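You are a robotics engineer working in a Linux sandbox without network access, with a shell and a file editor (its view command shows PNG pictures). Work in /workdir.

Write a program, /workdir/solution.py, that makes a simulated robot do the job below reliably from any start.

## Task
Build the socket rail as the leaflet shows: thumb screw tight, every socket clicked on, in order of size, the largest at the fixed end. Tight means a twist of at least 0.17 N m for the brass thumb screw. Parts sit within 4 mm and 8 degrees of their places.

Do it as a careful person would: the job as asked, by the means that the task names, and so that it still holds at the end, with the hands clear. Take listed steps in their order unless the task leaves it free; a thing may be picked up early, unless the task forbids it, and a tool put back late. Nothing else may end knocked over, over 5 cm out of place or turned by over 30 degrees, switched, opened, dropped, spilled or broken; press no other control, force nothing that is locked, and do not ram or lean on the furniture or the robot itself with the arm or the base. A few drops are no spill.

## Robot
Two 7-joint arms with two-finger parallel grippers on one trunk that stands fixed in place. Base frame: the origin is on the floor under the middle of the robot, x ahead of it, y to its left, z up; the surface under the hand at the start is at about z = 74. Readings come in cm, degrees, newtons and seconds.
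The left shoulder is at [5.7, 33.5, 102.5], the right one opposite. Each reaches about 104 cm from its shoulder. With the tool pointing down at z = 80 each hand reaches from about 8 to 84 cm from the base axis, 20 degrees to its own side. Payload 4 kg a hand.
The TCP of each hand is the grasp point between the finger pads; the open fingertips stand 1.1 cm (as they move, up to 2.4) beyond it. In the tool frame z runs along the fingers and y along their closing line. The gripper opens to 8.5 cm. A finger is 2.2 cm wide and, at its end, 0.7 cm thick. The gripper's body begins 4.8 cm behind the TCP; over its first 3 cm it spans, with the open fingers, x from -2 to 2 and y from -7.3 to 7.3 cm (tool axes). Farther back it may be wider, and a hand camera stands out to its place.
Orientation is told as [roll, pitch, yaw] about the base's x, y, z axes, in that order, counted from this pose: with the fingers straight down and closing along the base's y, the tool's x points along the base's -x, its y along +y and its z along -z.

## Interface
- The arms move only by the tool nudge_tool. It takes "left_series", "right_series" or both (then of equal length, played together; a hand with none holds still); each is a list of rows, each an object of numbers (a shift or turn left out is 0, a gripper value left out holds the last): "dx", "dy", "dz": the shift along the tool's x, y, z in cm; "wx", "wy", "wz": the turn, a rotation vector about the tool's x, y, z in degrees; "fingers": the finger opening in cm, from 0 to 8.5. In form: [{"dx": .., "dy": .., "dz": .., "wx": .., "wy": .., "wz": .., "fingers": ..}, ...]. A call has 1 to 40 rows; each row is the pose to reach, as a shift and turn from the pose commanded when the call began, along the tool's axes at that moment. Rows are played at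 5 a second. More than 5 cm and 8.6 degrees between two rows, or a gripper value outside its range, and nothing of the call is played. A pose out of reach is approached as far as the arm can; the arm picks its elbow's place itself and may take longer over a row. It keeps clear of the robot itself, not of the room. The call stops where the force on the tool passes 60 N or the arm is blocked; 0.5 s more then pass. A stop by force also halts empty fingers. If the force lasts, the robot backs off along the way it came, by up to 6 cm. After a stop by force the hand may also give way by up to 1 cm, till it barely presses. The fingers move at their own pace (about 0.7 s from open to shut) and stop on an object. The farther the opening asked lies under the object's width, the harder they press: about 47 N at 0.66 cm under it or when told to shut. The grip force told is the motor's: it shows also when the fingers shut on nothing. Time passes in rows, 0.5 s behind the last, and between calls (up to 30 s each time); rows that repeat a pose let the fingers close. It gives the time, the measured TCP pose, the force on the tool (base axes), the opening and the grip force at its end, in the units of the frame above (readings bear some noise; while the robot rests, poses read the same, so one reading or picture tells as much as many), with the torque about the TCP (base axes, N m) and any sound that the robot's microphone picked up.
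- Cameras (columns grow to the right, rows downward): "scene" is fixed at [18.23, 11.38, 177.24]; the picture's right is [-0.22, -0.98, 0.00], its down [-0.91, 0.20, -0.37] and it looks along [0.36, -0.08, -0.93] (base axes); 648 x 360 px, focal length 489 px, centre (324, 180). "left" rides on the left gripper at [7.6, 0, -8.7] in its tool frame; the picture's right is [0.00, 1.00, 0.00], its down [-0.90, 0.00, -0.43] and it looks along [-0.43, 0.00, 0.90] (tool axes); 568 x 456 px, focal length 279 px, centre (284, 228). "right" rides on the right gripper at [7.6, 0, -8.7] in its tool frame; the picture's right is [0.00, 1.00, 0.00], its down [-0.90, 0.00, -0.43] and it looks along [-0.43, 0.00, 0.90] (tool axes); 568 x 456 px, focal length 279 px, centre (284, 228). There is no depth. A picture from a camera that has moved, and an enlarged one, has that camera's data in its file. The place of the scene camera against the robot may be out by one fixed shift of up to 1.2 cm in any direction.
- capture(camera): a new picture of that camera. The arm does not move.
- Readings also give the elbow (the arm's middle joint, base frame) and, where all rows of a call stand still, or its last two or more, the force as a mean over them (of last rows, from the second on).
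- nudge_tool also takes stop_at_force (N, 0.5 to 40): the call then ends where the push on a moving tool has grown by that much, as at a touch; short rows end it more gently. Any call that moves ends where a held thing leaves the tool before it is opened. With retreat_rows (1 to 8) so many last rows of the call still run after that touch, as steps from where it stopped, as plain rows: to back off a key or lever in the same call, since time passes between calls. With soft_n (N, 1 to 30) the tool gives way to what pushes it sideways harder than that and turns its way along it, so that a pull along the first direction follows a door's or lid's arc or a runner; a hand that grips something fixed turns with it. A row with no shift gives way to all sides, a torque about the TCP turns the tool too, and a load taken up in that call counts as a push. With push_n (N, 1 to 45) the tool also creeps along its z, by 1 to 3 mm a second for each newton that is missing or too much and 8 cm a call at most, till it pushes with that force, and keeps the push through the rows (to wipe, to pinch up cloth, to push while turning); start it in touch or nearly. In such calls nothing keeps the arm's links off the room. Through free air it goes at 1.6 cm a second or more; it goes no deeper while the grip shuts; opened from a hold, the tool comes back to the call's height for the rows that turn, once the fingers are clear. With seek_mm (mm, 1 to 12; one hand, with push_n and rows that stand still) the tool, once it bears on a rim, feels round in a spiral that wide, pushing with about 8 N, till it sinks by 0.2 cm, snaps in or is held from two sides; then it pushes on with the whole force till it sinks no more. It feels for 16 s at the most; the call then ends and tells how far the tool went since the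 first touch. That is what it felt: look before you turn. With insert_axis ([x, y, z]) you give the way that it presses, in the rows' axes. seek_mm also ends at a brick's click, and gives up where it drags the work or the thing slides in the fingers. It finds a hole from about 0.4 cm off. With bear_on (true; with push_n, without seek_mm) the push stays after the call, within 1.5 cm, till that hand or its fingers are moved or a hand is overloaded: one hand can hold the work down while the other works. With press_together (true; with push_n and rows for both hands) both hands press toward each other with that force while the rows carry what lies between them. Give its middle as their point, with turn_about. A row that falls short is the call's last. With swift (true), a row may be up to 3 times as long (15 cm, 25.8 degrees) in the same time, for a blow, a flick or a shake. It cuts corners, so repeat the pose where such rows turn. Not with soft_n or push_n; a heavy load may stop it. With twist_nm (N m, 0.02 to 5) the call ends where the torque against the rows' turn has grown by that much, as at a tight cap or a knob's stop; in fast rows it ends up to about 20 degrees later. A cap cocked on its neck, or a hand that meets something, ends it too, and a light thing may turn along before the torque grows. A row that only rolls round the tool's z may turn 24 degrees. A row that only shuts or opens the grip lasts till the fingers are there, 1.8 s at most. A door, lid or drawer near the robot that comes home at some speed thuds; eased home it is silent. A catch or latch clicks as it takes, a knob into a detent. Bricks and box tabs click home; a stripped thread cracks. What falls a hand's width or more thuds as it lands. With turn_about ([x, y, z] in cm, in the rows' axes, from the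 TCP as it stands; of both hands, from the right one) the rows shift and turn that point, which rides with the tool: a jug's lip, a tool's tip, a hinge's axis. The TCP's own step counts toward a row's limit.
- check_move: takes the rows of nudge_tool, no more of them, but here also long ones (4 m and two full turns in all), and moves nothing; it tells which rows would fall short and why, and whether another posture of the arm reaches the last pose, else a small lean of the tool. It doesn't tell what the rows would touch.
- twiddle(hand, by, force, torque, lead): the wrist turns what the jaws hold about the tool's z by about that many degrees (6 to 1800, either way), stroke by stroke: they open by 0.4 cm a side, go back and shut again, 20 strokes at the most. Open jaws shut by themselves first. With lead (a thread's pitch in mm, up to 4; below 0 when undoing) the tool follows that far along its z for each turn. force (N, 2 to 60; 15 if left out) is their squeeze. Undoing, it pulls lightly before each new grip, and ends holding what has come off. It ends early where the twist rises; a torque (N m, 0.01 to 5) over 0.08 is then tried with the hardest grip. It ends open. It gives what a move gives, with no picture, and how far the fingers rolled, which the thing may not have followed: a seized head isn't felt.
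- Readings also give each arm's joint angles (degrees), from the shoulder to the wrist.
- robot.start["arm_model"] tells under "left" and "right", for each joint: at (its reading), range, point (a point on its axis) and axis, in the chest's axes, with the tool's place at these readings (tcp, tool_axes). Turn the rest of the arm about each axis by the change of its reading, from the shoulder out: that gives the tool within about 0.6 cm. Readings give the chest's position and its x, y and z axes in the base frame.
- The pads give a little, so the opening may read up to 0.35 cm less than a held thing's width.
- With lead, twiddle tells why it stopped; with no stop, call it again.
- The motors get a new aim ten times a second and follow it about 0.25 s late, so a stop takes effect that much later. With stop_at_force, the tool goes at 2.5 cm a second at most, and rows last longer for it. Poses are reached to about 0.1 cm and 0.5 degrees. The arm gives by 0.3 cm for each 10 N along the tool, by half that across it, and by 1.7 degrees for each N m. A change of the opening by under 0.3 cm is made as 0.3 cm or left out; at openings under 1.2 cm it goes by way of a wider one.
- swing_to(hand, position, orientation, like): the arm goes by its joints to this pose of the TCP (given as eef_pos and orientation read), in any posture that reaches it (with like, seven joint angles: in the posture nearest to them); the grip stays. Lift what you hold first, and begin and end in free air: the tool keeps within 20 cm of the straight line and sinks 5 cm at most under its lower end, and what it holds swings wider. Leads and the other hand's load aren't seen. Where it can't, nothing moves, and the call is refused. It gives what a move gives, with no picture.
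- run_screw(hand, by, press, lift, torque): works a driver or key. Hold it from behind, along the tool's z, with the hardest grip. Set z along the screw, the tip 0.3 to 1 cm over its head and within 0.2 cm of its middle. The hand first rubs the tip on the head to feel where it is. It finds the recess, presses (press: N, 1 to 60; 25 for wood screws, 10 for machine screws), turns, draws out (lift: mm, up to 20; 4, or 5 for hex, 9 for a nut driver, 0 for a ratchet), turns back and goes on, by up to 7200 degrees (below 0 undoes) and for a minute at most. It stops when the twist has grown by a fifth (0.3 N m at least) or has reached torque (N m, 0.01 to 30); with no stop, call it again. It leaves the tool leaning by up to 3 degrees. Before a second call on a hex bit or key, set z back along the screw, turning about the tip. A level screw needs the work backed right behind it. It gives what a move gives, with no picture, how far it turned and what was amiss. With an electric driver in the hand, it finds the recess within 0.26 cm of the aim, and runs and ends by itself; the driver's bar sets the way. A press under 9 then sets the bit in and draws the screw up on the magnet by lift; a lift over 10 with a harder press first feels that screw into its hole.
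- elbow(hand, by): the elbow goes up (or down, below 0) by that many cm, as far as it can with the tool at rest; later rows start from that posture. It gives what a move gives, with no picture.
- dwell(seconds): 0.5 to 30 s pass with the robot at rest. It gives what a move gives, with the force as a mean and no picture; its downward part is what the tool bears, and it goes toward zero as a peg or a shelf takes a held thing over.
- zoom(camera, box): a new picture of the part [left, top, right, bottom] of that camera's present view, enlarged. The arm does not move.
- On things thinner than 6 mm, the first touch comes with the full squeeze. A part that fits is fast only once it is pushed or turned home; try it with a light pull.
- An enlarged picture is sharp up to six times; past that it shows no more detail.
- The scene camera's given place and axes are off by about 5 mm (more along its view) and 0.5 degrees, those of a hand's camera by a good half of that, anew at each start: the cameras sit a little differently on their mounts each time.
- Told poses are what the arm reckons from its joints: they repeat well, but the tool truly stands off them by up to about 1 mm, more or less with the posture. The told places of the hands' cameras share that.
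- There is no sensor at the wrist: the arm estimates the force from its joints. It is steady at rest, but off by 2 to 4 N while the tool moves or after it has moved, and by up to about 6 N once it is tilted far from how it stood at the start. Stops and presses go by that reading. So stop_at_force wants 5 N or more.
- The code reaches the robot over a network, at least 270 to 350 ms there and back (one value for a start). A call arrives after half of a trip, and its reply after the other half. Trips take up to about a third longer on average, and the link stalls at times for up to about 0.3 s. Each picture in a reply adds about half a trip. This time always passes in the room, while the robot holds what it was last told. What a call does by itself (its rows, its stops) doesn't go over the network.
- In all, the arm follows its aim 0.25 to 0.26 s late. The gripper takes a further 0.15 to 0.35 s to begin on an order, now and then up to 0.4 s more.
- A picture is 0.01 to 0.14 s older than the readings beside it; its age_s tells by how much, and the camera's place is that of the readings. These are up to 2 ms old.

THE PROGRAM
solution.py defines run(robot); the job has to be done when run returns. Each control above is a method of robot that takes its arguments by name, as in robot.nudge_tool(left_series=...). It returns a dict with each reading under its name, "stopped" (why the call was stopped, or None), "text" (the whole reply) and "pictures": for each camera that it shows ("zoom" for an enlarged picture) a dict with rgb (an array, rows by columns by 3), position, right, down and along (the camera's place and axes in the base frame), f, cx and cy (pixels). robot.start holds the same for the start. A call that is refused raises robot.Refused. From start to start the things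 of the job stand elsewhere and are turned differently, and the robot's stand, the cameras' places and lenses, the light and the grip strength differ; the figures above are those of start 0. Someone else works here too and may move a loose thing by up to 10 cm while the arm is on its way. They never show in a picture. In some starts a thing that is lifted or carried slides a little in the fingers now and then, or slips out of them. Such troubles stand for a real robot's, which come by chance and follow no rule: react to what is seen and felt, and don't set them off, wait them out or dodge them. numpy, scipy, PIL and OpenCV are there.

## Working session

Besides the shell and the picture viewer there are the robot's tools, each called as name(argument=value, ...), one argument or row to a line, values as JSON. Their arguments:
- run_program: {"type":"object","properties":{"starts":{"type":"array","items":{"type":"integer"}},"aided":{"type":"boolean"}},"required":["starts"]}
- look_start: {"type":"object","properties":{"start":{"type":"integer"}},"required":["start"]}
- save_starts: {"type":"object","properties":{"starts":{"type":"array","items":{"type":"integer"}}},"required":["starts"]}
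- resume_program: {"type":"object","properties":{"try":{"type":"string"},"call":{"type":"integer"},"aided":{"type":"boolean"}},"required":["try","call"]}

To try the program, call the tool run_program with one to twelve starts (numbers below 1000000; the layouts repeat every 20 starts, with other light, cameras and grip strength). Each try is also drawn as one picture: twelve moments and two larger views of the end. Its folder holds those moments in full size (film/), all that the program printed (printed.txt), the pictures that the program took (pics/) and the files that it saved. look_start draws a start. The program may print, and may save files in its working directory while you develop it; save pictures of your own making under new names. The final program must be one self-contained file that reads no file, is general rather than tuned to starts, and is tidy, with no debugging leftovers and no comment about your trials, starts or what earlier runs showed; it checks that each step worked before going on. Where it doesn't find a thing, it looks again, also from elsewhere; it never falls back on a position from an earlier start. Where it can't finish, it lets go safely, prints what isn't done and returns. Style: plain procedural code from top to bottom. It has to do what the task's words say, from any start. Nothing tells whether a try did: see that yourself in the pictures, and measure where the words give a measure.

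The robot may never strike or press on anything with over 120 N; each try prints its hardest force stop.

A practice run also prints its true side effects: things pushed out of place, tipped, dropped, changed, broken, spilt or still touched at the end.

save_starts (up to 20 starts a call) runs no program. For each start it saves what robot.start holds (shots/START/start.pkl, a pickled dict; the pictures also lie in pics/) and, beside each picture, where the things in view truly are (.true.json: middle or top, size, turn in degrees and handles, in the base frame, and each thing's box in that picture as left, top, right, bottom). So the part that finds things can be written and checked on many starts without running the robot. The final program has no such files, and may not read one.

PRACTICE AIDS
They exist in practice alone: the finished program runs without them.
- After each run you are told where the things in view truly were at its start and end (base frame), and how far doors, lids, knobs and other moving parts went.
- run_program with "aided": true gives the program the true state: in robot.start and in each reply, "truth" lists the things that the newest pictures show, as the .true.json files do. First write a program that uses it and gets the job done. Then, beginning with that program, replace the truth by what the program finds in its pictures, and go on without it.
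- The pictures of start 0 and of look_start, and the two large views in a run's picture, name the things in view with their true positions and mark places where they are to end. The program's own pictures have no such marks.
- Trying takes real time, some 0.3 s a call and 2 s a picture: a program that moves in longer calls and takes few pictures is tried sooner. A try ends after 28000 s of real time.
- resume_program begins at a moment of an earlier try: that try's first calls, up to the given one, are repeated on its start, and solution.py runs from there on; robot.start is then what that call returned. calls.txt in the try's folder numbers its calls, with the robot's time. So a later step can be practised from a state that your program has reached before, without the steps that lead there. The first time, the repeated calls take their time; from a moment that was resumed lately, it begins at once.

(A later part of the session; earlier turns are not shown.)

run_program(
  starts=[160,182,204,225,250,271,292,319,341,363,386,414],
  aided=false,
)

```text
start 160: the program ran to its end; ended at 1117 s after 525 calls; force stops 0; side effects: none; picture: runs/018_start160/film.png
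truly, at the start (base frame, cm): red rail clip middle [65.8, -2.1, 76.4], turned -4.0 degrees; red rail clip middle [72.9, 0.2, 76.4], turned 50.0 degrees; red rail clip middle [68.4, -36.5, 75.2], turned -107.0 degrees; red rail clip middle [59.8, -31.2, 76.4], turned 52.0 degrees; red rail clip middle [62.3, -13.0, 76.4], turned -149.0 degrees; red rail clip middle [63.7, 3.9, 76.4], turned -110.0 degrees; red rail clip middle [70.1, -28.3, 76.4], turned -80.0 degrees; red rail clip middle [78.8, -29.4, 76.0], turned -173.0 degrees; black rail stop middle [45.9, -7.0, 76.3], turned -133.0 degrees; twenty-four millimetre impact socket middle [62.2, 26.7, 77.1], turned -90.0 degrees; twenty-two millimetre impact socket middle [70.1, 8.3, 77.1], turned -36.0 degrees; twenty-one millimetre impact socket middle [69.9, 35.9, 76.7], turned -134.0 degrees; nineteen millimetre impact socket middle [62.2, 20.1, 77.1], turned -90.0 degrees; seventeen millimetre impact socket middle [60.8, 39.6, 75.3], turned -12.0 degrees; fifteen millimetre impact socket middle [68.8, 20.1, 77.1], turned -90.0 degrees; thirteen millimetre impact socket middle [60.7, 10.9, 76.4], turned -70.0 degrees
truly, at the end (base frame, cm): red rail clip middle [54.2, 15.5, 77.1], turned -90.0 degrees; red rail clip middle [54.2, -3.5, 77.1], turned 90.0 degrees; red rail clip middle [54.2, 4.1, 77.1], turned -90.0 degrees; red rail clip middle [54.2, 7.9, 77.1], turned 90.0 degrees; red rail clip middle [54.1, 19.3, 77.1], turned -90.0 degrees; red rail clip middle [54.2, 11.7, 77.1], turned -90.0 degrees; red rail clip middle [54.2, 0.3, 77.1], turned -90.0 degrees; red rail clip middle [54.2, -7.3, 77.1], turned -90.0 degrees; black rail stop middle [49.3, -17.4, 76.3], turned 32.0 degrees; twenty-four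 millimetre impact socket middle [62.2, 26.7, 77.1], turned -90.0 degrees; twenty-two millimetre impact socket middle [70.1, 8.3, 77.1], turned -36.0 degrees; twenty-one millimetre impact socket middle [69.9, 35.9, 76.8], turned 125.0 degrees; nineteen millimetre impact socket middle [62.2, 20.1, 77.1], turned -90.0 degrees; seventeen millimetre impact socket middle [60.8, 39.6, 75.3], turned -12.0 degrees; fifteen millimetre impact socket middle [68.8, 20.1, 77.1], turned -90.0 degrees; thirteen millimetre impact socket middle [60.7, 11.0, 76.4], turned 46.0 degrees
stop: the stop slipped out of the fingers
stop: the stop is not where it was
stop: the fingers closed to 2.67 cm on the stop
stop: the fingers closed to 2.67 cm on the stop
stop: the fingers closed to 2.67 cm on the stop
stop: the fingers closed to 2.67 cm on the stop
stop: the fingers closed to 2.67 cm on the stop
Not mounted: stop, screw, socket 24, socket 22, socket 21, socket 19, socket 17, socket 15, socket 13, socket 10

start 182: the program ran to its end; ended at 1906 s after 847 calls; force stops 0; side effects: none; picture: runs/018_start182/film.png
truly, at the start (base frame, cm): red rail clip middle [58.0, -25.8, 76.4], turned -167.0 degrees; red rail clip middle [67.7, -18.8, 76.4], turned -161.0 degrees; red rail clip middle [62.9, -31.1, 76.4], turned 96.0 degrees; red rail clip middle [73.4, -26.9, 76.4], turned 17.0 degrees; red rail clip middle [73.4, 2.7, 76.4], turned -36.0 degrees; red rail clip middle [68.1, -6.7, 76.4], turned 151.0 degrees; red rail clip middle [75.2, -33.4, 76.4], turned 79.0 degrees; red rail clip middle [59.0, -38.4, 76.4], turned -10.0 degrees; black rail stop middle [47.9, -9.7, 76.3], turned -76.0 degrees; twenty-four millimetre impact socket middle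 [62.2, 21.7, 77.1], turned -90.0 degrees; twenty-two millimetre impact socket middle [71.3, 10.0, 77.1], turned -95.0 degrees; twenty-one millimetre impact socket middle [66.5, 34.1, 76.2], turned 68.0 degrees; nineteen millimetre impact socket middle [62.2, 15.1, 77.1], turned -90.0 degrees; seventeen millimetre impact socket middle [53.2, 39.9, 75.3], turned -51.0 degrees; fifteen millimetre impact socket middle [68.8, 15.1, 77.1], turned -90.0 degrees; thirteen millimetre impact socket middle [62.9, 3.6, 76.4], turned -108.0 degrees
truly, at the end (base frame, cm): red rail clip middle [54.2, 10.3, 77.1], turned -90.0 degrees; red rail clip middle [54.3, 6.5, 77.1], turned -89.0 degrees; red rail clip middle [54.2, -4.9, 77.1], turned 90.0 degrees; red rail clip middle [54.2, -8.7, 77.1], turned 90.0 degrees; red rail clip middle [54.2, -12.5, 77.1], turned -90.0 degrees; red rail clip middle [54.2, 2.7, 77.1], turned 91.0 degrees; red rail clip middle [54.3, -1.1, 77.1], turned 91.0 degrees; red rail clip middle [54.3, 14.1, 77.1], turned 92.0 degrees; black rail stop middle [54.3, -16.0, 77.0], turned -89.0 degrees; twenty-four millimetre impact socket middle [54.3, 14.1, 79.0], turned -175.0 degrees; twenty-two millimetre impact socket middle [54.2, 10.3, 79.0], turned -89.0 degrees; twenty-one millimetre impact socket middle [54.3, 6.5, 79.0], turned -177.0 degrees; nineteen millimetre impact socket middle [54.2, 2.7, 79.0], turned -177.0 degrees; seventeen millimetre impact socket middle [54.3, -1.1, 79.0], turned -177.0 degrees; fifteen millimetre impact socket middle [54.2, -4.9, 79.0], turned -177.0 degrees; thirteen millimetre impact socket middle [54.2, -8.7, 79.0], turned 89.0 degrees
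socket 13: the socket 13 does not show at its place
The socket rail is built.

start 204: the program ran to its end; ended at 2525 s after 1095 calls; force stops 0; side effects: none; picture: runs/018_start204/film.png
truly, at the start (base frame, cm): red rail clip middle [73.6, -13.9, 76.4], turned -131.0 degrees; red rail clip middle [67.0, 2.5, 76.4], turned -64.0 degrees; red rail clip middle [58.8, -20.8, 76.4], turned -39.0 degrees; red rail clip middle [65.4, -28.7, 76.4], turned 139.0 degrees; red rail clip middle [74.4, 0.3, 76.4], turned -139.0 degrees; red rail clip middle [61.0, 3.8, 76.4], turned -55.0 degrees; red rail clip middle [68.4, -17.7, 76.4], turned -90.0 degrees; red rail clip middle [72.8, -25.4, 76.4], turned -126.0 degrees; black rail stop middle [56.3, -32.4, 75.4], turned 22.0 degrees; twenty-four millimetre impact socket middle [60.9, 34.0, 77.1], turned -11.0 degrees; twenty-two millimetre impact socket middle [66.8, 13.6, 77.1], turned 9.0 degrees; twenty-one millimetre impact socket middle [70.2, 40.2, 76.7], turned -45.0 degrees; nineteen millimetre impact socket middle [60.0, 25.9, 76.6], turned -105.0 degrees; seventeen millimetre impact socket middle [58.8, 40.9, 76.5], turned 33.0 degrees; fifteen millimetre impact socket middle [68.8, 27.8, 76.4], turned -81.0 degrees; thirteen millimetre impact socket middle [59.3, 17.5, 76.4], turned -12.0 degrees
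truly, at the end (base frame, cm): red rail clip middle [54.2, 1.3, 77.1], turned -90.0 degrees; red rail clip middle [54.2, 8.9, 77.1], turned -90.0 degrees; red rail clip middle [54.2, -2.6, 77.1], turned -90.0 degrees; red rail clip middle [54.2, 5.1, 77.1], turned -90.0 degrees; red rail clip middle [54.3, 12.7, 77.1], turned -90.0 degrees; black rail stop middle [54.3, -5.9, 77.0], turned -90.0 degrees; twenty-four millimetre impact socket middle [54.2, 24.1, 79.0], turned -91.0 degrees; twenty-two millimetre impact socket middle [54.2, 20.3, 79.0], turned -92.0 degrees; twenty-one millimetre impact socket middle [54.2, 16.5, 79.0], turned -178.0 degrees; nineteen millimetre impact socket middle [54.3, 12.7, 79.0], turned 93.0 degrees; seventeen millimetre impact socket middle [54.2, 8.9, 79.0], turned -177.0 degrees; fifteen millimetre impact socket middle [54.2, 5.1, 79.0], turned -177.0 degrees; thirteen millimetre impact socket middle [54.2, 1.3, 79.0], turned 2.0 degrees; ten millimetre impact socket middle [54.2, -2.6, 79.0], turned 178.0 degrees; brass thumb screw middle [54.2, -5.9, 77.7], turned -47.0 degrees
socket 21: the socket 21 slipped out of the fingers
socket 21: the socket 21 slipped out of the fingers
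The socket rail is built.

start 225: the program ran to its end; ended at 2066 s after 911 calls; force stops 0; side effects: none; picture: runs/018_start225/film.png
truly, at the start (base frame, cm): red rail clip middle [65.4, -12.8, 76.4], turned -59.0 degrees; red rail clip middle [71.4, -18.0, 76.4], turned -144.0 degrees; red rail clip middle [62.2, -22.7, 76.4], turned -90.0 degrees; red rail clip middle [66.6, -27.8, 76.4], turned -166.0 degrees; red rail clip middle [65.9, 6.8, 76.4], turned 122.0 degrees; red rail clip middle [62.4, -1.3, 76.4], turned 75.0 degrees; red rail clip middle [73.4, -35.0, 76.2], turned -42.0 degrees; red rail clip middle [68.0, -33.5, 76.4], turned 107.0 degrees; black rail stop middle [56.3, -35.3, 75.8], turned -126.0 degrees; twenty-four millimetre impact socket middle [59.7, 26.4, 77.1], turned 52.0 degrees; twenty-two millimetre impact socket middle [73.0, 18.0, 77.1], turned 112.0 degrees; twenty-one millimetre impact socket middle [68.4, 37.5, 76.7], turned -177.0 degrees; nineteen millimetre impact socket middle [62.2, 20.1, 77.1], turned -90.0 degrees; seventeen millimetre impact socket middle [65.3, 31.7, 76.5], turned 154.0 degrees; fifteen millimetre impact socket middle [68.1, 22.3, 76.4], turned 178.0 degrees; thirteen millimetre impact socket middle [62.6, 15.4, 76.4], turned -43.0 degrees
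truly, at the end (base frame, cm): red rail clip middle [54.2, -3.7, 77.1], turned -90.0 degrees; red rail clip middle [54.3, 15.3, 77.1], turned 90.0 degrees; red rail clip middle [54.2, -7.7, 77.1], turned -90.0 degrees; black rail stop middle [54.2, -11.0, 77.0], turned -90.0 degrees; twenty-four millimetre impact socket middle [54.3, 19.1, 79.0], turned 1.0 degrees; twenty-two millimetre impact socket middle [54.3, 15.3, 79.0], turned -177.0 degrees; nineteen millimetre impact socket middle [54.2, 7.7, 79.0], turned -179.0 degrees; fifteen millimetre impact socket middle [54.2, 0.1, 79.0], turned 90.0 degrees; thirteen millimetre impact socket middle [54.2, -3.7, 79.1], turned 1.0 degrees; ten millimetre impact socket middle [54.2, -7.7, 79.0], turned -87.0 degrees; brass thumb screw middle [54.3, -10.9, 77.7], turned -48.0 degrees
The socket rail is built.

start 250: the program ran to its end; ended at 2235 s after 961 calls; force stops 0; side effects: none; picture: runs/018_start250/film.png
truly, at the start (base frame, cm): red rail clip middle [62.4, 2.7, 76.4], turned -88.0 degrees; red rail clip middle [59.6, -12.6, 76.4], turned 167.0 degrees; red rail clip middle [65.9, -30.8, 75.7], turned -1.0 degrees; red rail clip middle [75.8, -30.2, 76.0], turned -23.0 degrees; red rail clip middle [63.0, 8.9, 76.4], turned 154.0 degrees; red rail clip middle [72.8, -9.4, 76.4], turned -86.0 degrees; red rail clip middle [57.0, -31.1, 75.2], turned 179.0 degrees; red rail clip middle [64.7, -23.0, 76.4], turned -47.0 degrees; black rail stop middle [42.5, -8.9, 75.3], turned 169.0 degrees; twenty-four millimetre impact socket middle [63.4, 33.3, 77.1], turned 136.0 degrees; twenty-two millimetre impact socket middle [69.8, 14.2, 77.1], turned -55.0 degrees; twenty-one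 millimetre impact socket middle [68.2, 39.1, 76.7], turned -120.0 degrees; nineteen millimetre impact socket middle [62.2, 25.1, 77.1], turned -90.0 degrees; seventeen millimetre impact socket middle [61.8, 41.1, 76.5], turned -167.0 degrees; fifteen millimetre impact socket middle [67.5, 21.8, 76.4], turned -58.0 degrees; thirteen millimetre impact socket middle [61.4, 19.4, 76.4], turned 95.0 degrees
truly, at the end (base frame, cm): red rail clip middle [54.2, 12.7, 77.1], turned -90.0 degrees; red rail clip middle [54.2, 20.3, 77.1], turned 90.0 degrees; red rail clip middle [54.2, 1.3, 77.1], turned 90.0 degrees; red rail clip middle [54.2, -2.5, 77.1], turned 90.0 degrees; red rail clip middle [54.2, 8.9, 77.1], turned 90.0 degrees; red rail clip middle [54.2, 5.1, 77.1], turned -90.0 degrees; red rail clip middle [54.2, 24.1, 77.1], turned -90.0 degrees; red rail clip middle [54.2, 16.5, 77.1], turned -90.0 degrees; black rail stop middle [54.3, -6.0, 77.0], turned -90.0 degrees; twenty-four millimetre impact socket middle [54.2, 24.1, 79.0], turned 91.0 degrees; twenty-two millimetre impact socket middle [54.2, 20.3, 79.0], turned -88.0 degrees; twenty-one millimetre impact socket middle [54.2, 16.5, 79.0], turned 88.0 degrees; nineteen millimetre impact socket middle [54.2, 12.7, 79.1], turned -180.0 degrees; seventeen millimetre impact socket middle [54.2, 8.9, 79.0], turned 93.0 degrees; fifteen millimetre impact socket middle [54.2, 5.1, 79.0], turned 3.0 degrees; thirteen millimetre impact socket middle [54.2, 1.3, 79.0], turned 2.0 degrees
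clip: the fingers closed to 0.0 cm on the clip
The socket rail is built.

start 271: the program ran to its end; ended at 2469 s after 1115 calls; force stops 0; side effects: none; picture: runs/018_start271/film.png
truly, at the start (base frame, cm): red rail clip middle [74.8, -5.8, 76.4], turned 0.0 degrees; red rail clip middle [70.6, -15.2, 76.4], turned 154.0 degrees; red rail clip middle [58.4, -19.0, 76.4], turned 129.0 degrees; red rail clip middle [78.7, -21.8, 76.1], turned -55.0 degrees; red rail clip middle [63.6, -7.7, 76.4], turned -105.0 degrees; red rail clip middle [74.5, -31.0, 75.2], turned -166.0 degrees; red rail clip middle [68.5, -20.9, 76.4], turned -19.0 degrees; black rail stop middle [55.6, -28.9, 76.3], turned 66.0 degrees; twenty-four millimetre impact socket middle [60.4, 36.3, 77.1], turned -54.0 degrees; twenty-two millimetre impact socket middle [67.4, 15.1, 77.1], turned -106.0 degrees; twenty-one millimetre impact socket middle [69.5, 41.9, 76.7], turned 17.0 degrees; nineteen millimetre impact socket middle [62.2, 25.1, 77.1], turned -90.0 degrees; seventeen millimetre impact socket middle [60.7, 44.8, 75.9], turned 88.0 degrees; fifteen millimetre impact socket middle [72.2, 22.9, 76.4], turned 163.0 degrees; thirteen millimetre impact socket middle [60.6, 19.9, 76.4], turned -52.0 degrees; ten millimetre impact socket middle [67.5, 33.6, 76.3], turned 174.0 degrees
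truly, at the end (base frame, cm): red rail clip middle [54.3, 5.1, 77.1], turned -90.0 degrees; red rail clip middle [54.3, -2.5, 77.1], turned -90.0 degrees; red rail clip middle [54.3, 12.7, 77.1], turned -90.0 degrees; red rail clip middle [54.3, 1.3, 77.1], turned -90.0 degrees; black rail stop middle [54.3, -6.0, 77.0], turned 90.0 degrees; twenty-four millimetre impact socket middle [54.3, 24.1, 79.0], turned -177.0 degrees; twenty-two millimetre impact socket middle [54.3, 20.3, 79.0], turned 178.0 degrees; twenty-one millimetre impact socket middle [54.3, 16.5, 79.0], turned 88.0 degrees; nineteen millimetre impact socket middle [54.3, 12.7, 79.0], turned -179.0 degrees; seventeen millimetre impact socket middle [54.3, 8.9, 79.0], turned -178.0 degrees; fifteen millimetre impact socket middle [54.3, 5.1, 79.0], turned 179.0 degrees; thirteen millimetre impact socket middle [54.3, 1.3, 79.0], turned 179.0 degrees; ten millimetre impact socket middle [54.3, -2.5, 79.0], turned 178.0 degrees; brass thumb screw middle [54.3, -6.0, 77.7], turned 145.0 degrees
socket 17: the socket 17 is not where it was
socket 13: the socket 13 slipped out of the fingers
The socket rail is built.

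start 292: the program ran to its end; ended at 2251 s after 986 calls; force stops 0; side effects: none; picture: runs/018_start292/film.png
truly, at the start (base frame, cm): red rail clip middle [63.6, -11.7, 76.4], turned -86.0 degrees; red rail clip middle [72.4, 13.5, 76.4], turned 6.0 degrees; red rail clip middle [67.2, -20.4, 76.4], turned 107.0 degrees; red rail clip middle [82.6, -27.1, 76.4], turned 46.0 degrees; red rail clip middle [79.3, 13.9, 76.4], turned -32.0 degrees; red rail clip middle [64.1, 5.4, 76.4], turned 93.0 degrees; red rail clip middle [68.2, -26.8, 76.4], turned -94.0 degrees; red rail clip middle [75.6, -29.9, 76.2], turned -127.0 degrees; black rail stop middle [52.5, -6.5, 76.3], turned -147.0 degrees; twenty-four millimetre impact socket middle [67.2, 31.7, 77.1], turned -90.0 degrees; twenty-two millimetre impact socket middle [73.8, 18.5, 77.1], turned -90.0 degrees; twenty-one millimetre impact socket middle [71.9, 41.1, 76.7], turned -76.0 degrees; nineteen millimetre impact socket middle [67.2, 25.1, 77.1], turned -90.0 degrees; seventeen millimetre impact socket middle [64.4, 37.7, 76.5], turned -81.0 degrees; fifteen millimetre impact socket middle [71.7, 24.0, 76.4], turned 11.0 degrees; thirteen millimetre impact socket middle [65.1, 19.8, 76.4], turned -27.0 degrees
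truly, at the end (base frame, cm): red rail clip middle [59.2, 5.2, 77.1], turned -90.0 degrees; red rail clip middle [59.2, 1.4, 77.1], turned -90.0 degrees; red rail clip middle [59.2, 24.2, 77.1], turned 90.0 degrees; red rail clip middle [59.2, -2.4, 77.1], turned -90.0 degrees; black rail stop middle [59.3, -5.9, 77.0], turned -91.0 degrees; twenty-four millimetre impact socket middle [59.2, 24.2, 79.0], turned -177.0 degrees; twenty-two millimetre impact socket middle [59.2, 20.4, 79.0], turned -179.0 degrees; twenty-one millimetre impact socket middle [59.3, 16.6, 79.0], turned 91.0 degrees; nineteen millimetre impact socket middle [59.2, 12.8, 79.0], turned 178.0 degrees; seventeen millimetre impact socket middle [59.2, 9.0, 79.0], turned 89.0 degrees; fifteen millimetre impact socket middle [59.2, 5.2, 79.0], turned -1.0 degrees; thirteen millimetre impact socket middle [59.2, 1.4, 79.0], turned -1.0 degrees; ten millimetre impact socket middle [59.2, -2.4, 79.0], turned -2.0 degrees; brass thumb screw middle [59.3, -5.9, 77.7], turned -139.0 degrees
The socket rail is built.

start 319: the program ran to its end; ended at 2406 s after 1070 calls; force stops 0; side effects: none; picture: runs/018_start319/film.png
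truly, at the start (base frame, cm): red rail clip middle [59.4, 4.9, 76.4], turned -15.0 degrees; red rail clip middle [69.0, -1.8, 76.4], turned 77.0 degrees; red rail clip middle [61.4, -28.4, 76.4], turned 160.0 degrees; red rail clip middle [74.4, -35.1, 76.1], turned -58.0 degrees; red rail clip middle [64.4, 11.8, 76.4], turned 97.0 degrees; red rail clip middle [60.4, -14.5, 76.4], turned -83.0 degrees; red rail clip middle [81.4, -23.4, 75.1], turned 93.0 degrees; red rail clip middle [67.8, -24.0, 76.4], turned -75.0 degrees; black rail stop middle [55.0, -23.0, 76.3], turned 139.0 degrees; twenty-four millimetre impact socket middle [60.1, 27.7, 77.1], turned -99.0 degrees; twenty-two millimetre impact socket middle [70.8, 11.6, 77.1], turned -176.0 degrees; twenty-one millimetre impact socket middle [67.1, 39.8, 76.1], turned 47.0 degrees; nineteen millimetre impact socket middle [62.2, 20.1, 77.1], turned -90.0 degrees; seventeen millimetre impact socket middle [60.5, 35.8, 76.5], turned 78.0 degrees; fifteen millimetre impact socket middle [72.9, 17.8, 76.4], turned 5.0 degrees; thirteen millimetre impact socket middle [59.9, 10.8, 76.4], turned 176.0 degrees
truly, at the end (base frame, cm): red rail clip middle [54.2, 15.4, 77.1], turned -90.0 degrees; red rail clip middle [54.2, 11.6, 77.1], turned 90.0 degrees; red rail clip middle [54.2, 19.2, 77.1], turned 90.0 degrees; red rail clip middle [54.2, -3.6, 77.1], turned 90.0 degrees; red rail clip middle [54.2, 7.8, 77.1], turned -90.0 degrees; red rail clip middle [54.2, -7.6, 77.1], turned -90.0 degrees; red rail clip middle [54.2, 4.0, 77.1], turned -90.0 degrees; black rail stop middle [54.2, -10.9, 77.0], turned 90.0 degrees; twenty-four millimetre impact socket middle [54.2, 19.2, 79.0], turned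 -177.0 degrees; twenty-two millimetre impact socket middle [54.2, 15.4, 79.0], turned -177.0 degrees; twenty-one millimetre impact socket middle [54.2, 11.6, 79.0], turned 88.0 degrees; nineteen millimetre impact socket middle [54.2, 7.8, 79.0], turned -179.0 degrees; seventeen millimetre impact socket middle [54.2, 4.0, 79.0], turned 92.0 degrees; fifteen millimetre impact socket middle [54.2, 0.2, 79.0], turned 90.0 degrees; thirteen millimetre impact socket middle [54.2, -3.6, 79.0], turned -1.0 degrees; ten millimetre impact socket middle [54.2, -7.6, 79.0], turned -92.0 degrees
clip: the fingers closed to 0.0 cm on the clip
The socket rail is built.

start 341: the program ran to its end; ended at 2174 s after 971 calls; force stops 0; side effects: none; picture: runs/018_start341/film.png
truly, at the start (base frame, cm): red rail clip middle [68.3, 3.9, 76.4], turned 177.0 degrees; red rail clip middle [64.8, -10.6, 76.4], turned 42.0 degrees; red rail clip middle [74.9, -28.0, 76.4], turned 25.0 degrees; red rail clip middle [76.4, -37.8, 76.4], turned 48.0 degrees; red rail clip middle [74.4, -18.5, 76.4], turned -140.0 degrees; red rail clip middle [64.0, -3.5, 76.4], turned -159.0 degrees; red rail clip middle [60.7, -40.1, 76.1], turned 74.0 degrees; red rail clip middle [65.7, -33.5, 76.4], turned 66.0 degrees; black rail stop middle [44.4, -25.8, 75.8], turned -127.0 degrees; twenty-four millimetre impact socket middle [64.0, 21.7, 77.1], turned 99.0 degrees; twenty-two millimetre impact socket middle [68.8, 8.5, 77.1], turned -90.0 degrees; twenty-one millimetre impact socket middle [67.9, 34.9, 75.5], turned 104.0 degrees; nineteen millimetre impact socket middle [59.9, 14.5, 76.6], turned -87.0 degrees; seventeen millimetre impact socket middle [61.2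, 32.0, 76.5], turned -170.0 degrees; fifteen millimetre impact socket middle [71.8, 15.3, 76.4], turned 36.0 degrees; thirteen millimetre impact socket middle [62.2, 5.8, 76.4], turned 147.0 degrees
truly, at the end (base frame, cm): red rail clip middle [54.2, -8.8, 77.1], turned -90.0 degrees; red rail clip middle [54.2, 10.4, 77.1], turned 90.0 degrees; red rail clip middle [54.2, -12.6, 77.1], turned -90.0 degrees; red rail clip middle [54.3, 14.2, 77.1], turned -90.0 degrees; black rail stop middle [54.2, -15.9, 77.0], turned -89.0 degrees; twenty-four millimetre impact socket middle [54.3, 14.2, 79.0], turned -2.0 degrees; twenty-two millimetre impact socket middle [54.2, 10.4, 79.0], turned -179.0 degrees; twenty-one millimetre impact socket middle [54.2, 6.6, 79.0], turned 0.0 degrees; nineteen millimetre impact socket middle [54.3, 2.7, 79.1], turned -2.0 degrees; seventeen millimetre impact socket middle [54.2, -1.1, 79.0], turned 91.0 degrees; fifteen millimetre impact socket middle [54.2, -4.9, 79.0], turned 1.0 degrees; thirteen millimetre impact socket middle [54.2, -8.8, 79.0], turned 2.0 degrees; ten millimetre impact socket middle [54.2, -12.6, 79.0], turned 89.0 degrees; brass thumb screw middle [54.2, -15.9, 77.7], turned -83.0 degrees
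socket 21: the socket 21 slipped out of the fingers
socket 17: the socket 17 slipped out of the fingers
The socket rail is built.

start 363: the program ran to its end; ended at 2155 s after 960 calls; force stops 0; side effects: none; picture: runs/018_start363/film.png
truly, at the start (base frame, cm): red rail clip middle [66.3, -19.9, 76.4], turned 120.0 degrees; red rail clip middle [70.9, -29.2, 76.4], turned 61.0 degrees; red rail clip middle [64.5, -39.5, 76.4], turned -55.0 degrees; red rail clip middle [74.6, -38.9, 76.4], turned -166.0 degrees; red rail clip middle [63.3, -7.8, 76.4], turned -15.0 degrees; red rail clip middle [73.3, -8.5, 76.4], turned 31.0 degrees; red rail clip middle [58.7, -38.3, 76.4], turned -77.0 degrees; red rail clip middle [58.8, -44.1, 76.4], turned 124.0 degrees; black rail stop middle [42.7, -15.7, 75.4], turned 72.0 degrees; twenty-four millimetre impact socket middle [62.2, 16.7, 77.1], turned -90.0 degrees; twenty-two millimetre impact socket middle [65.3, 2.5, 77.1], turned -26.0 degrees; twenty-one millimetre impact socket middle [72.1, 25.6, 76.7], turned -9.0 degrees; nineteen millimetre impact socket middle [59.3, 10.8, 76.6], turned 38.0 degrees; seventeen millimetre impact socket middle [63.3, 26.9, 76.5], turned -38.0 degrees; fifteen millimetre impact socket middle [68.8, 10.1, 77.1], turned -90.0 degrees; thirteen millimetre impact socket middle [58.6, 4.8, 76.4], turned 0.0 degrees
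truly, at the end (base frame, cm): red rail clip middle [54.2, -10.0, 77.1], turned 90.0 degrees; red rail clip middle [54.2, -6.1, 77.1], turned 91.0 degrees; red rail clip middle [54.2, -2.3, 77.1], turned -90.0 degrees; red rail clip middle [54.2, 5.3, 77.1], turned -90.0 degrees; red rail clip middle [54.2, -17.7, 77.1], turned 90.0 degrees; red rail clip middle [54.2, -13.8, 77.1], turned -90.0 degrees; red rail clip middle [54.2, 1.5, 77.1], turned 90.0 degrees; black rail stop middle [54.2, -20.9, 77.0], turned 90.0 degrees; twenty-four millimetre impact socket middle [54.2, 9.1, 79.0], turned -179.0 degrees; twenty-two millimetre impact socket middle [54.2, 5.3, 79.0], turned -88.0 degrees; twenty-one millimetre impact socket middle [54.2, 1.5, 79.0], turned 90.0 degrees; nineteen millimetre impact socket middle [54.2, -2.3, 79.0], turned 0.0 degrees; seventeen millimetre impact socket middle [54.2, -6.1, 79.0], turned 93.0 degrees; fifteen millimetre impact socket middle [54.2, -10.0, 79.0], turned 3.0 degrees; thirteen millimetre impact socket middle [54.2, -13.8, 79.0], turned 2.0 degrees; ten millimetre impact socket middle [54.2, -17.7, 79.0], turned -1.0 degrees
The socket rail is built.

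start 386: the program ran to its end; ended at 2481 s after 1077 calls; force stops 0; side effects: none; picture: runs/018_start386/film.png
truly, at the start (base frame, cm): red rail clip middle [65.9, -8.8, 76.4], turned 149.0 degrees; red rail clip middle [76.3, -15.0, 76.4], turned 158.0 degrees; red rail clip middle [69.9, -46.4, 75.7], turned -90.0 degrees; red rail clip middle [64.2, -39.0, 76.4], turned 101.0 degrees; red rail clip middle [77.7, -5.2, 76.4], turned 24.0 degrees; red rail clip middle [69.6, -20.0, 76.4], turned -35.0 degrees; red rail clip middle [75.6, -34.3, 76.4], turned 7.0 degrees; red rail clip middle [84.2, -40.5, 75.9], turned 0.0 degrees; black rail stop middle [48.3, -34.5, 75.1], turned -55.0 degrees; twenty-four millimetre impact socket middle [67.2, 16.7, 77.1], turned -90.0 degrees; twenty-two millimetre impact socket middle [76.0, 0.4, 77.1], turned 151.0 degrees; twenty-one millimetre impact socket middle [73.2, 36.7, 75.6], turned -118.0 degrees; nineteen millimetre impact socket middle [63.9, 7.6, 76.6], turned -83.0 degrees; seventeen millimetre impact socket middle [64.2, 22.6, 76.5], turned 10.0 degrees; fifteen millimetre impact socket middle [75.9, 9.8, 76.4], turned -55.0 degrees; thirteen millimetre impact socket middle [67.2, 3.5, 77.1], turned -90.0 degrees
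truly, at the end (base frame, cm): red rail clip middle [59.2, 1.6, 77.1], turned 90.0 degrees; red rail clip middle [59.2, -10.0, 77.1], turned 90.0 degrees; red rail clip middle [59.2, -6.0, 77.1], turned -90.0 degrees; red rail clip middle [59.2, -2.2, 77.1], turned 90.0 degrees; red rail clip middle [59.2, -13.8, 77.1], turned -90.0 degrees; red rail clip middle [59.3, 5.4, 77.1], turned -90.0 degrees; red rail clip middle [59.3, 9.2, 77.1], turned 90.0 degrees; red rail clip middle [59.2, -17.7, 77.1], turned 90.0 degrees; black rail stop middle [59.3, -20.9, 77.0], turned -89.0 degrees; twenty-four millimetre impact socket middle [59.3, 9.2, 79.0], turned 179.0 degrees; twenty-two millimetre impact socket middle [59.3, 5.4, 79.0], turned -177.0 degrees; twenty-one millimetre impact socket middle [59.2, 1.6, 79.0], turned 2.0 degrees; nineteen millimetre impact socket middle [59.2, -2.2, 79.0], turned 2.0 degrees; seventeen millimetre impact socket middle [59.2, -6.0, 79.0], turned 91.0 degrees; fifteen millimetre impact socket middle [59.2, -10.0, 79.0], turned -89.0 degrees; thirteen millimetre impact socket middle [59.2, -13.8, 79.0], turned 3.0 degrees
clip: the clip is not where it was
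clip: the clip slipped out of the fingers
socket 24: the socket 24 is not where it was
socket 17: the socket 17 slipped out of the fingers
socket 15: the socket 15 slipped out of the fingers
The socket rail is built.

start 414: the program ran to its end; ended at 2285 s after 1002 calls; force stops 0; side effects: none; picture: runs/018_start414/film.png
truly, at the start (base frame, cm): red rail clip middle [65.1, -1.6, 76.4], turned 149.0 degrees; red rail clip middle [68.9, 3.8, 76.4], turned -180.0 degrees; red rail clip middle [62.3, -33.3, 76.4], turned -90.0 degrees; red rail clip middle [74.8, -22.5, 76.4], turned -86.0 degrees; red rail clip middle [63.2, -9.3, 76.4], turned 111.0 degrees; red rail clip middle [71.5, -14.6, 76.4], turned -8.0 degrees; red rail clip middle [60.4, -27.5, 76.4], turned 48.0 degrees; red rail clip middle [68.4, -22.0, 76.4], turned -8.0 degrees; black rail stop middle [42.3, -15.8, 75.1], turned 21.0 degrees; twenty-four millimetre impact socket middle [62.2, 26.7, 77.1], turned -90.0 degrees; twenty-two millimetre impact socket middle [71.3, 8.6, 77.1], turned 9.0 degrees; twenty-one millimetre impact socket middle [69.2, 36.3, 76.7], turned -24.0 degrees; nineteen millimetre impact socket middle [59.6, 17.8, 76.6], turned 83.0 degrees; seventeen millimetre impact socket middle [61.9, 37.2, 76.5], turned -31.0 degrees; fifteen millimetre impact socket middle [70.0, 14.4, 76.4], turned 10.0 degrees; thirteen millimetre impact socket middle [63.1, 9.2, 76.4], turned 42.0 degrees
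truly, at the end (base frame, cm): red rail clip middle [54.2, 11.5, 77.1], turned 90.0 degrees; red rail clip middle [54.2, -7.6, 77.1], turned 90.0 degrees; red rail clip middle [54.2, -3.7, 77.1], turned -90.0 degrees; red rail clip middle [54.2, 7.7, 77.1], turned 90.0 degrees; red rail clip middle [54.2, 15.3, 77.1], turned 90.0 degrees; red rail clip middle [54.2, 19.1, 77.1], turned 90.0 degrees; black rail stop middle [54.2, -10.9, 77.0], turned 90.0 degrees; twenty-four millimetre impact socket middle [54.2, 19.1, 79.0], turned 179.0 degrees; twenty-two millimetre impact socket middle [54.2, 15.3, 79.0], turned 93.0 degrees; twenty-one millimetre impact socket middle [54.2, 11.5, 79.0], turned 92.0 degrees; nineteen millimetre impact socket middle [54.2, 7.7, 79.0], turned -1.0 degrees; seventeen millimetre impact socket middle [54.2, 3.9, 79.0], turned 91.0 degrees; fifteen millimetre impact socket middle [54.2, 0.1, 79.0], turned 3.0 degrees; thirteen millimetre impact socket middle [54.2, -3.7, 79.0], turned 179.0 degrees; ten millimetre impact socket middle [54.2, -7.7, 79.0], turned 89.0 degrees; brass thumb screw middle [54.2, -10.9, 77.7], turned 27.0 degrees
clip: the fingers closed to 0.0 cm on the clip
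socket 13: the socket 13 slipped out of the fingers
The socket rail is built.
```

```bash
cd /workdir; cmp solution.py bak/final_f.py && echo same; ls runs/018_start160 runs/018_start160/film; ls runs/018_start160/pics | wc -l; ls runs/018_start160/pics | tail -60; tail -130 runs/018_start160/calls.txt | cut -c1-220
```

```text
same
runs/018_start160:
calls.txt
film
film.png
pics
printed.txt
solution.py

runs/018_start160/film:
00_0s.png
01_40s.png
02_82s.png
03_124s.png
04_183s.png
05_258s.png
06_401s.png
07_551s.png
08_722s.png
09_849s.png
10_995s.png
11_1117s.png
266
482_left.json
482_left.png
484_left.json
484_left.png
487_right.json
487_right.png
489_right.json
489_right.png
491_right.json
491_right.png
493_right.json
493_right.png
495_zoom.json
495_zoom.png
498_zoom.json
498_zoom.png
501_zoom.json
501_zoom.png
503_zoom.json
503_zoom.png
505_zoom.json
505_zoom.png
507_zoom.json
507_zoom.png
509_zoom.json
509_zoom.png
511_zoom.json
511_zoom.png
520_zoom.json
520_zoom.png
522_zoom.json
522_zoom.png
525_zoom.json
525_zoom.png
527_zoom.json
527_zoom.png
536_zoom.json
536_zoom.png
538_zoom.json
538_zoom.png
540_zoom.json
540_zoom.png
542_zoom.json
542_zoom.png
552_zoom.json
552_zoom.png
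554_zoom.json
554_zoom.png
556_zoom.json
556_zoom.png
558_zoom.json
558_zoom.png
567_zoom.json
567_zoom.png
569_zoom.json
569_zoom.png
571_zoom.json
571_zoom.png
573_zoom.json
573_zoom.png
396 856.9 s nudge_tool
397 858.3 s nudge_tool
398 859.3 s nudge_tool
399 862.3 s nudge_tool
400 864.2 s nudge_tool
401 865.6 s nudge_tool
402 869.1 s nudge_tool
403 870.9 s nudge_tool
404 871.2 s zoom
405 874.9 s swing_to
406 875.2 s zoom
407 877.0 s nudge_tool
408 879.4 s nudge_tool
409 881.4 s nudge_tool
410 883.1 s nudge_tool
411 884.8 s nudge_tool
412 886.0 s swing_to
413 889.2 s swing_to
414 891.0 s dwell
415 892.8 s nudge_tool
416 894.5 s swing_to
417 894.9 s zoom
418 897.7 s swing_to
419 898.0 s zoom
420 902.1 s swing_to
421 903.7 s swing_to
422 904.1 s zoom
423 907.6 s swing_to
424 910.3 s swing_to
425 910.6 s capture
426 913.3 s swing_to
427 913.6 s capture
428 916.6 s swing_to
429 916.9 s capture
430 920.7 s swing_to
431 921.0 s capture
432 924.2 s swing_to
433 926.9 s swing_to
434 927.3 s capture
435 929.9 s swing_to
436 930.1 s capture
437 932.5 s swing_to
438 932.9 s capture
439 935.9 s swing_to
440 936.2 s capture
441 939.2 s swing_to
442 939.5 s zoom
443 942.4 s swing_to
444 942.7 s zoom
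445 946.8 s swing_to
446 948.0 s swing_to
447 948.4 s zoom
448 954.5 s swing_to
449 954.8 s zoom
450 956.7 s swing_to
451 957.0 s zoom
452 959.7 s swing_to
453 960.0 s zoom
454 964.6 s swing_to
455 964.9 s zoom
456 970.9 s swing_to
457 971.3 s zoom
458 973.1 s nudge_tool
459 975.3 s nudge_tool
460 977.4 s nudge_tool
461 978.8 s nudge_tool
462 980.2 s nudge_tool
463 983.7 s nudge_tool
464 985.3 s nudge_tool
465 987.0 s swing_to
466 987.3 s zoom
467 990.1 s swing_to
468 990.4 s zoom
469 995.0 s swing_to
470 995.3 s zoom
471 1001.2 s swing_to
472 1001.6 s zoom
473 1003.4 s nudge_tool
474 1005.6 s nudge_tool
475 1007.7 s nudge_tool
476 1009.3 s nudge_tool
477 1011.2 s nudge_tool
478 1014.6 s nudge_tool
479 1016.5 s nudge_tool
480 1018.1 s swing_to
481 1018.4 s zoom
482 1021.1 s swing_to
483 1021.4 s zoom
484 1026.0 s swing_to
485 1026.3 s zoom
486 1032.3 s swing_to
487 1032.6 s zoom
488 1035.0 s nudge_tool
489 1037.2 s nudge_tool
490 1039.2 s nudge_tool
491 1040.9 s nudge_tool
492 1042.8 s nudge_tool
493 1046.2 s nudge_tool
494 1048.0 s nudge_tool
495 1049.7 s swing_to
496 1050.0 s zoom
497 1052.7 s swing_to
498 1053.0 s zoom
499 1057.6 s swing_to
500 1057.9 s zoom
501 1063.8 s swing_to
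502 1064.1 s zoom
503 1066.1 s nudge_tool
504 1068.3 s nudge_tool
505 1070.3 s nudge_tool
506 1072.0 s nudge_tool
507 1073.8 s nudge_tool
508 1077.2 s nudge_tool
509 1079.0 s nudge_tool
510 1080.7 s swing_to
511 1081.0 s zoom
512 1083.7 s swing_to
513 1084.0 s zoom
514 1088.6 s swing_to
515 1088.9 s zoom
516 1094.9 s swing_to
517 1095.2 s zoom
518 1097.6 s nudge_tool
519 1099.8 s nudge_tool
520 1101.8 s nudge_tool
521 1103.3 s nudge_tool
522 1104.5 s nudge_tool
523 1107.9 s nudge_tool
524 1115.0 s swing_to
525 1116.6 s swing_to
```

View /workdir/runs/018_start160/film.png

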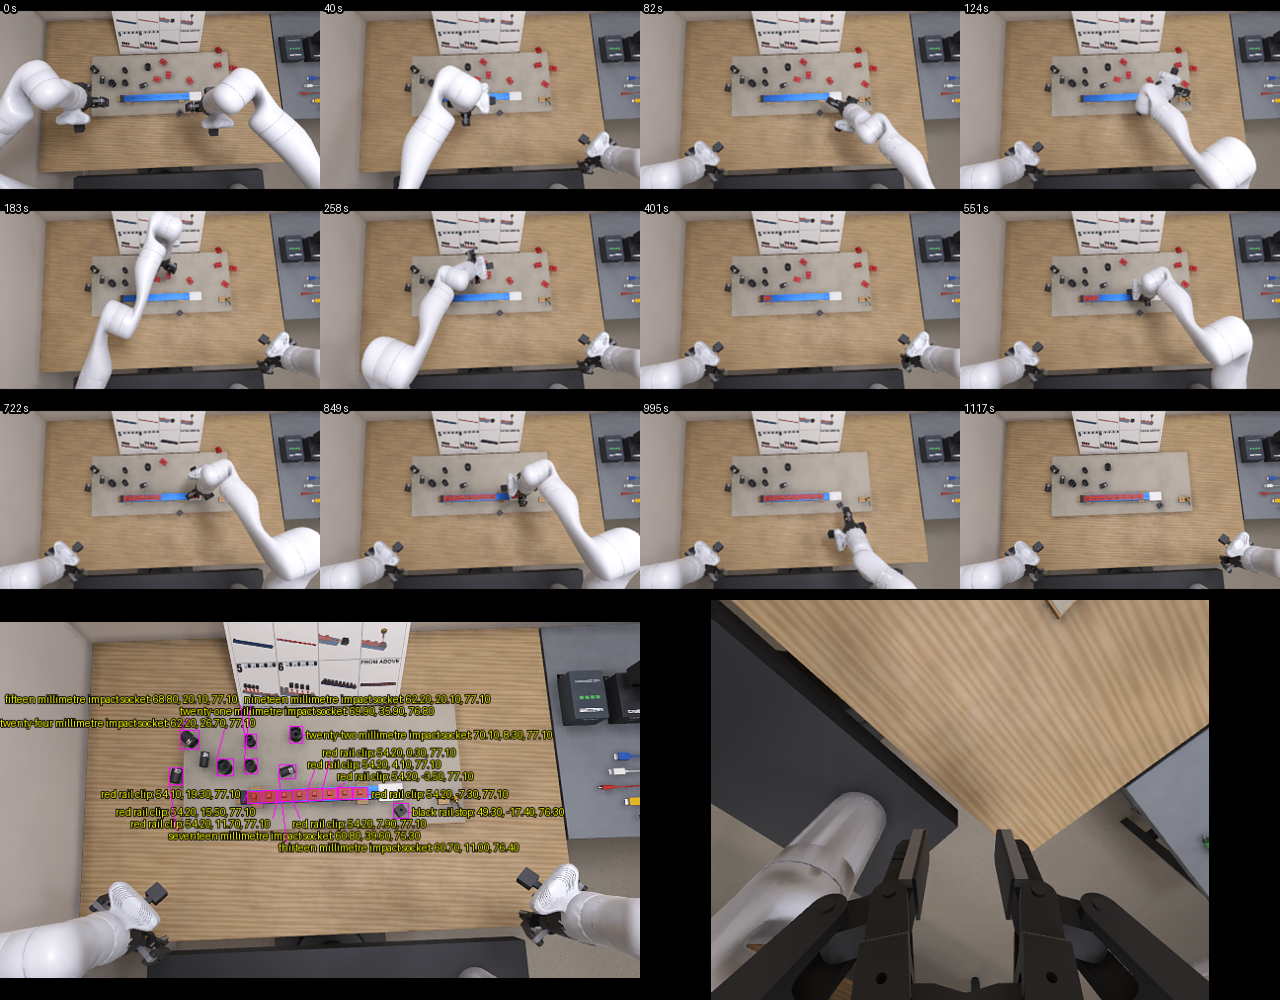

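```bash
cd /workdir; python3 - <<'E'
import cv2,numpy as np
fs=['503','505','507','509','511','520','522','525','527','567','569','571','573']
ims=[]
for f in fs[1:]:
    im=cv2.imread(f'runs/018_start160/pics/{f}_zoom.png'); im=(255*(im/255.)**.6).astype('uint8'); im=cv2.resize(im,(426,342)); cv2.putText(im,f,(5,20),0,.7,(0,255,255),2); ims.append(im)
cv2.imwrite('o.png',np.vstack([np.hstack(ims[i:i+4]) for i in (0,4,8)]))
E
cat runs/018_start160/pics/573_zoom.json; ls runs/018_start160/pics | grep png | tr '\n' ' '
```

```text
{"position": [53.25, -23.94, 94.56], "right": [-0.8549, -0.5189, -0.0006], "down": [-0.4691, 0.7723, 0.4285], "along": [-0.2219, 0.3666, -0.9036], "f": 1105.8, "cx": 283.4, "cy": 275.2, "age_s": 0.038}000_left.png 000_right.png 000_scene.png 006_zoom.png 007_zoom.png 011_zoom.png 012_zoom.png 016_left.png 019_left.png 021_left.png 024_left.png 028_right.png 030_right.png 033_right.png 035_right.png 039_zoom.png 042_zoom.png 046_zoom.png 048_zoom.png 051_zoom.png 053_zoom.png 056_zoom.png 058_zoom.png 061_zoom.png 063_zoom.png 067_zoom.png 069_zoom.png 072_zoom.png 075_zoom.png 077_zoom.png 080_zoom.png 082_zoom.png 084_zoom.png 087_zoom.png 090_zoom.png 092_zoom.png 095_zoom.png 097_zoom.png 099_zoom.png 102_zoom.png 105_zoom.png 109_zoom.png 111_zoom.png 114_zoom.png 116_zoom.png 118_zoom.png 122_zoom.png 124_zoom.png 126_zoom.png 129_zoom.png 131_zoom.png 133_zoom.png 136_zoom.png 138_zoom.png 140_zoom.png 143_zoom.png 146_zoom.png 148_zoom.png 152_zoom.png 154_zoom.png 156_zoom.png 160_zoom.png 163_zoom.png 166_zoom.png 168_zoom.png 171_zoom.png 174_zoom.png 176_zoom.png 178_zoom.png 180_zoom.png 183_zoom.png 186_zoom.png 202_zoom.png 216_zoom.png 227_zoom.png 232_zoom.png 249_zoom.png 263_zoom.png 274_zoom.png 278_zoom.png 293_zoom.png 306_zoom.png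 308_zoom.png 323_zoom.png 336_zoom.png 338_zoom.png 353_zoom.png 366_zoom.png 369_zoom.png 385_zoom.png 396_zoom.png 399_zoom.png 414_zoom.png 426_zoom.png 429_zoom.png 445_zoom.png 456_zoom.png 458_zoom.png 470_zoom.png 472_zoom.png 475_zoom.png 478_left.png 480_left.png 482_left.png 484_left.png 487_right.png 489_right.png 491_right.png 493_right.png 495_zoom.png 498_zoom.png 501_zoom.png 503_zoom.png 505_zoom.png 507_zoom.png 509_zoom.png 511_zoom.png 520_zoom.png 522_zoom.png 525_zoom.png 527_zoom.png 536_zoom.png 538_zoom.png 540_zoom.png 542_zoom.png 552_zoom.png 554_zoom.png 556_zoom.png 558_zoom.png 567_zoom.png 569_zoom.png 571_zoom.png 573_zoom.png 
```

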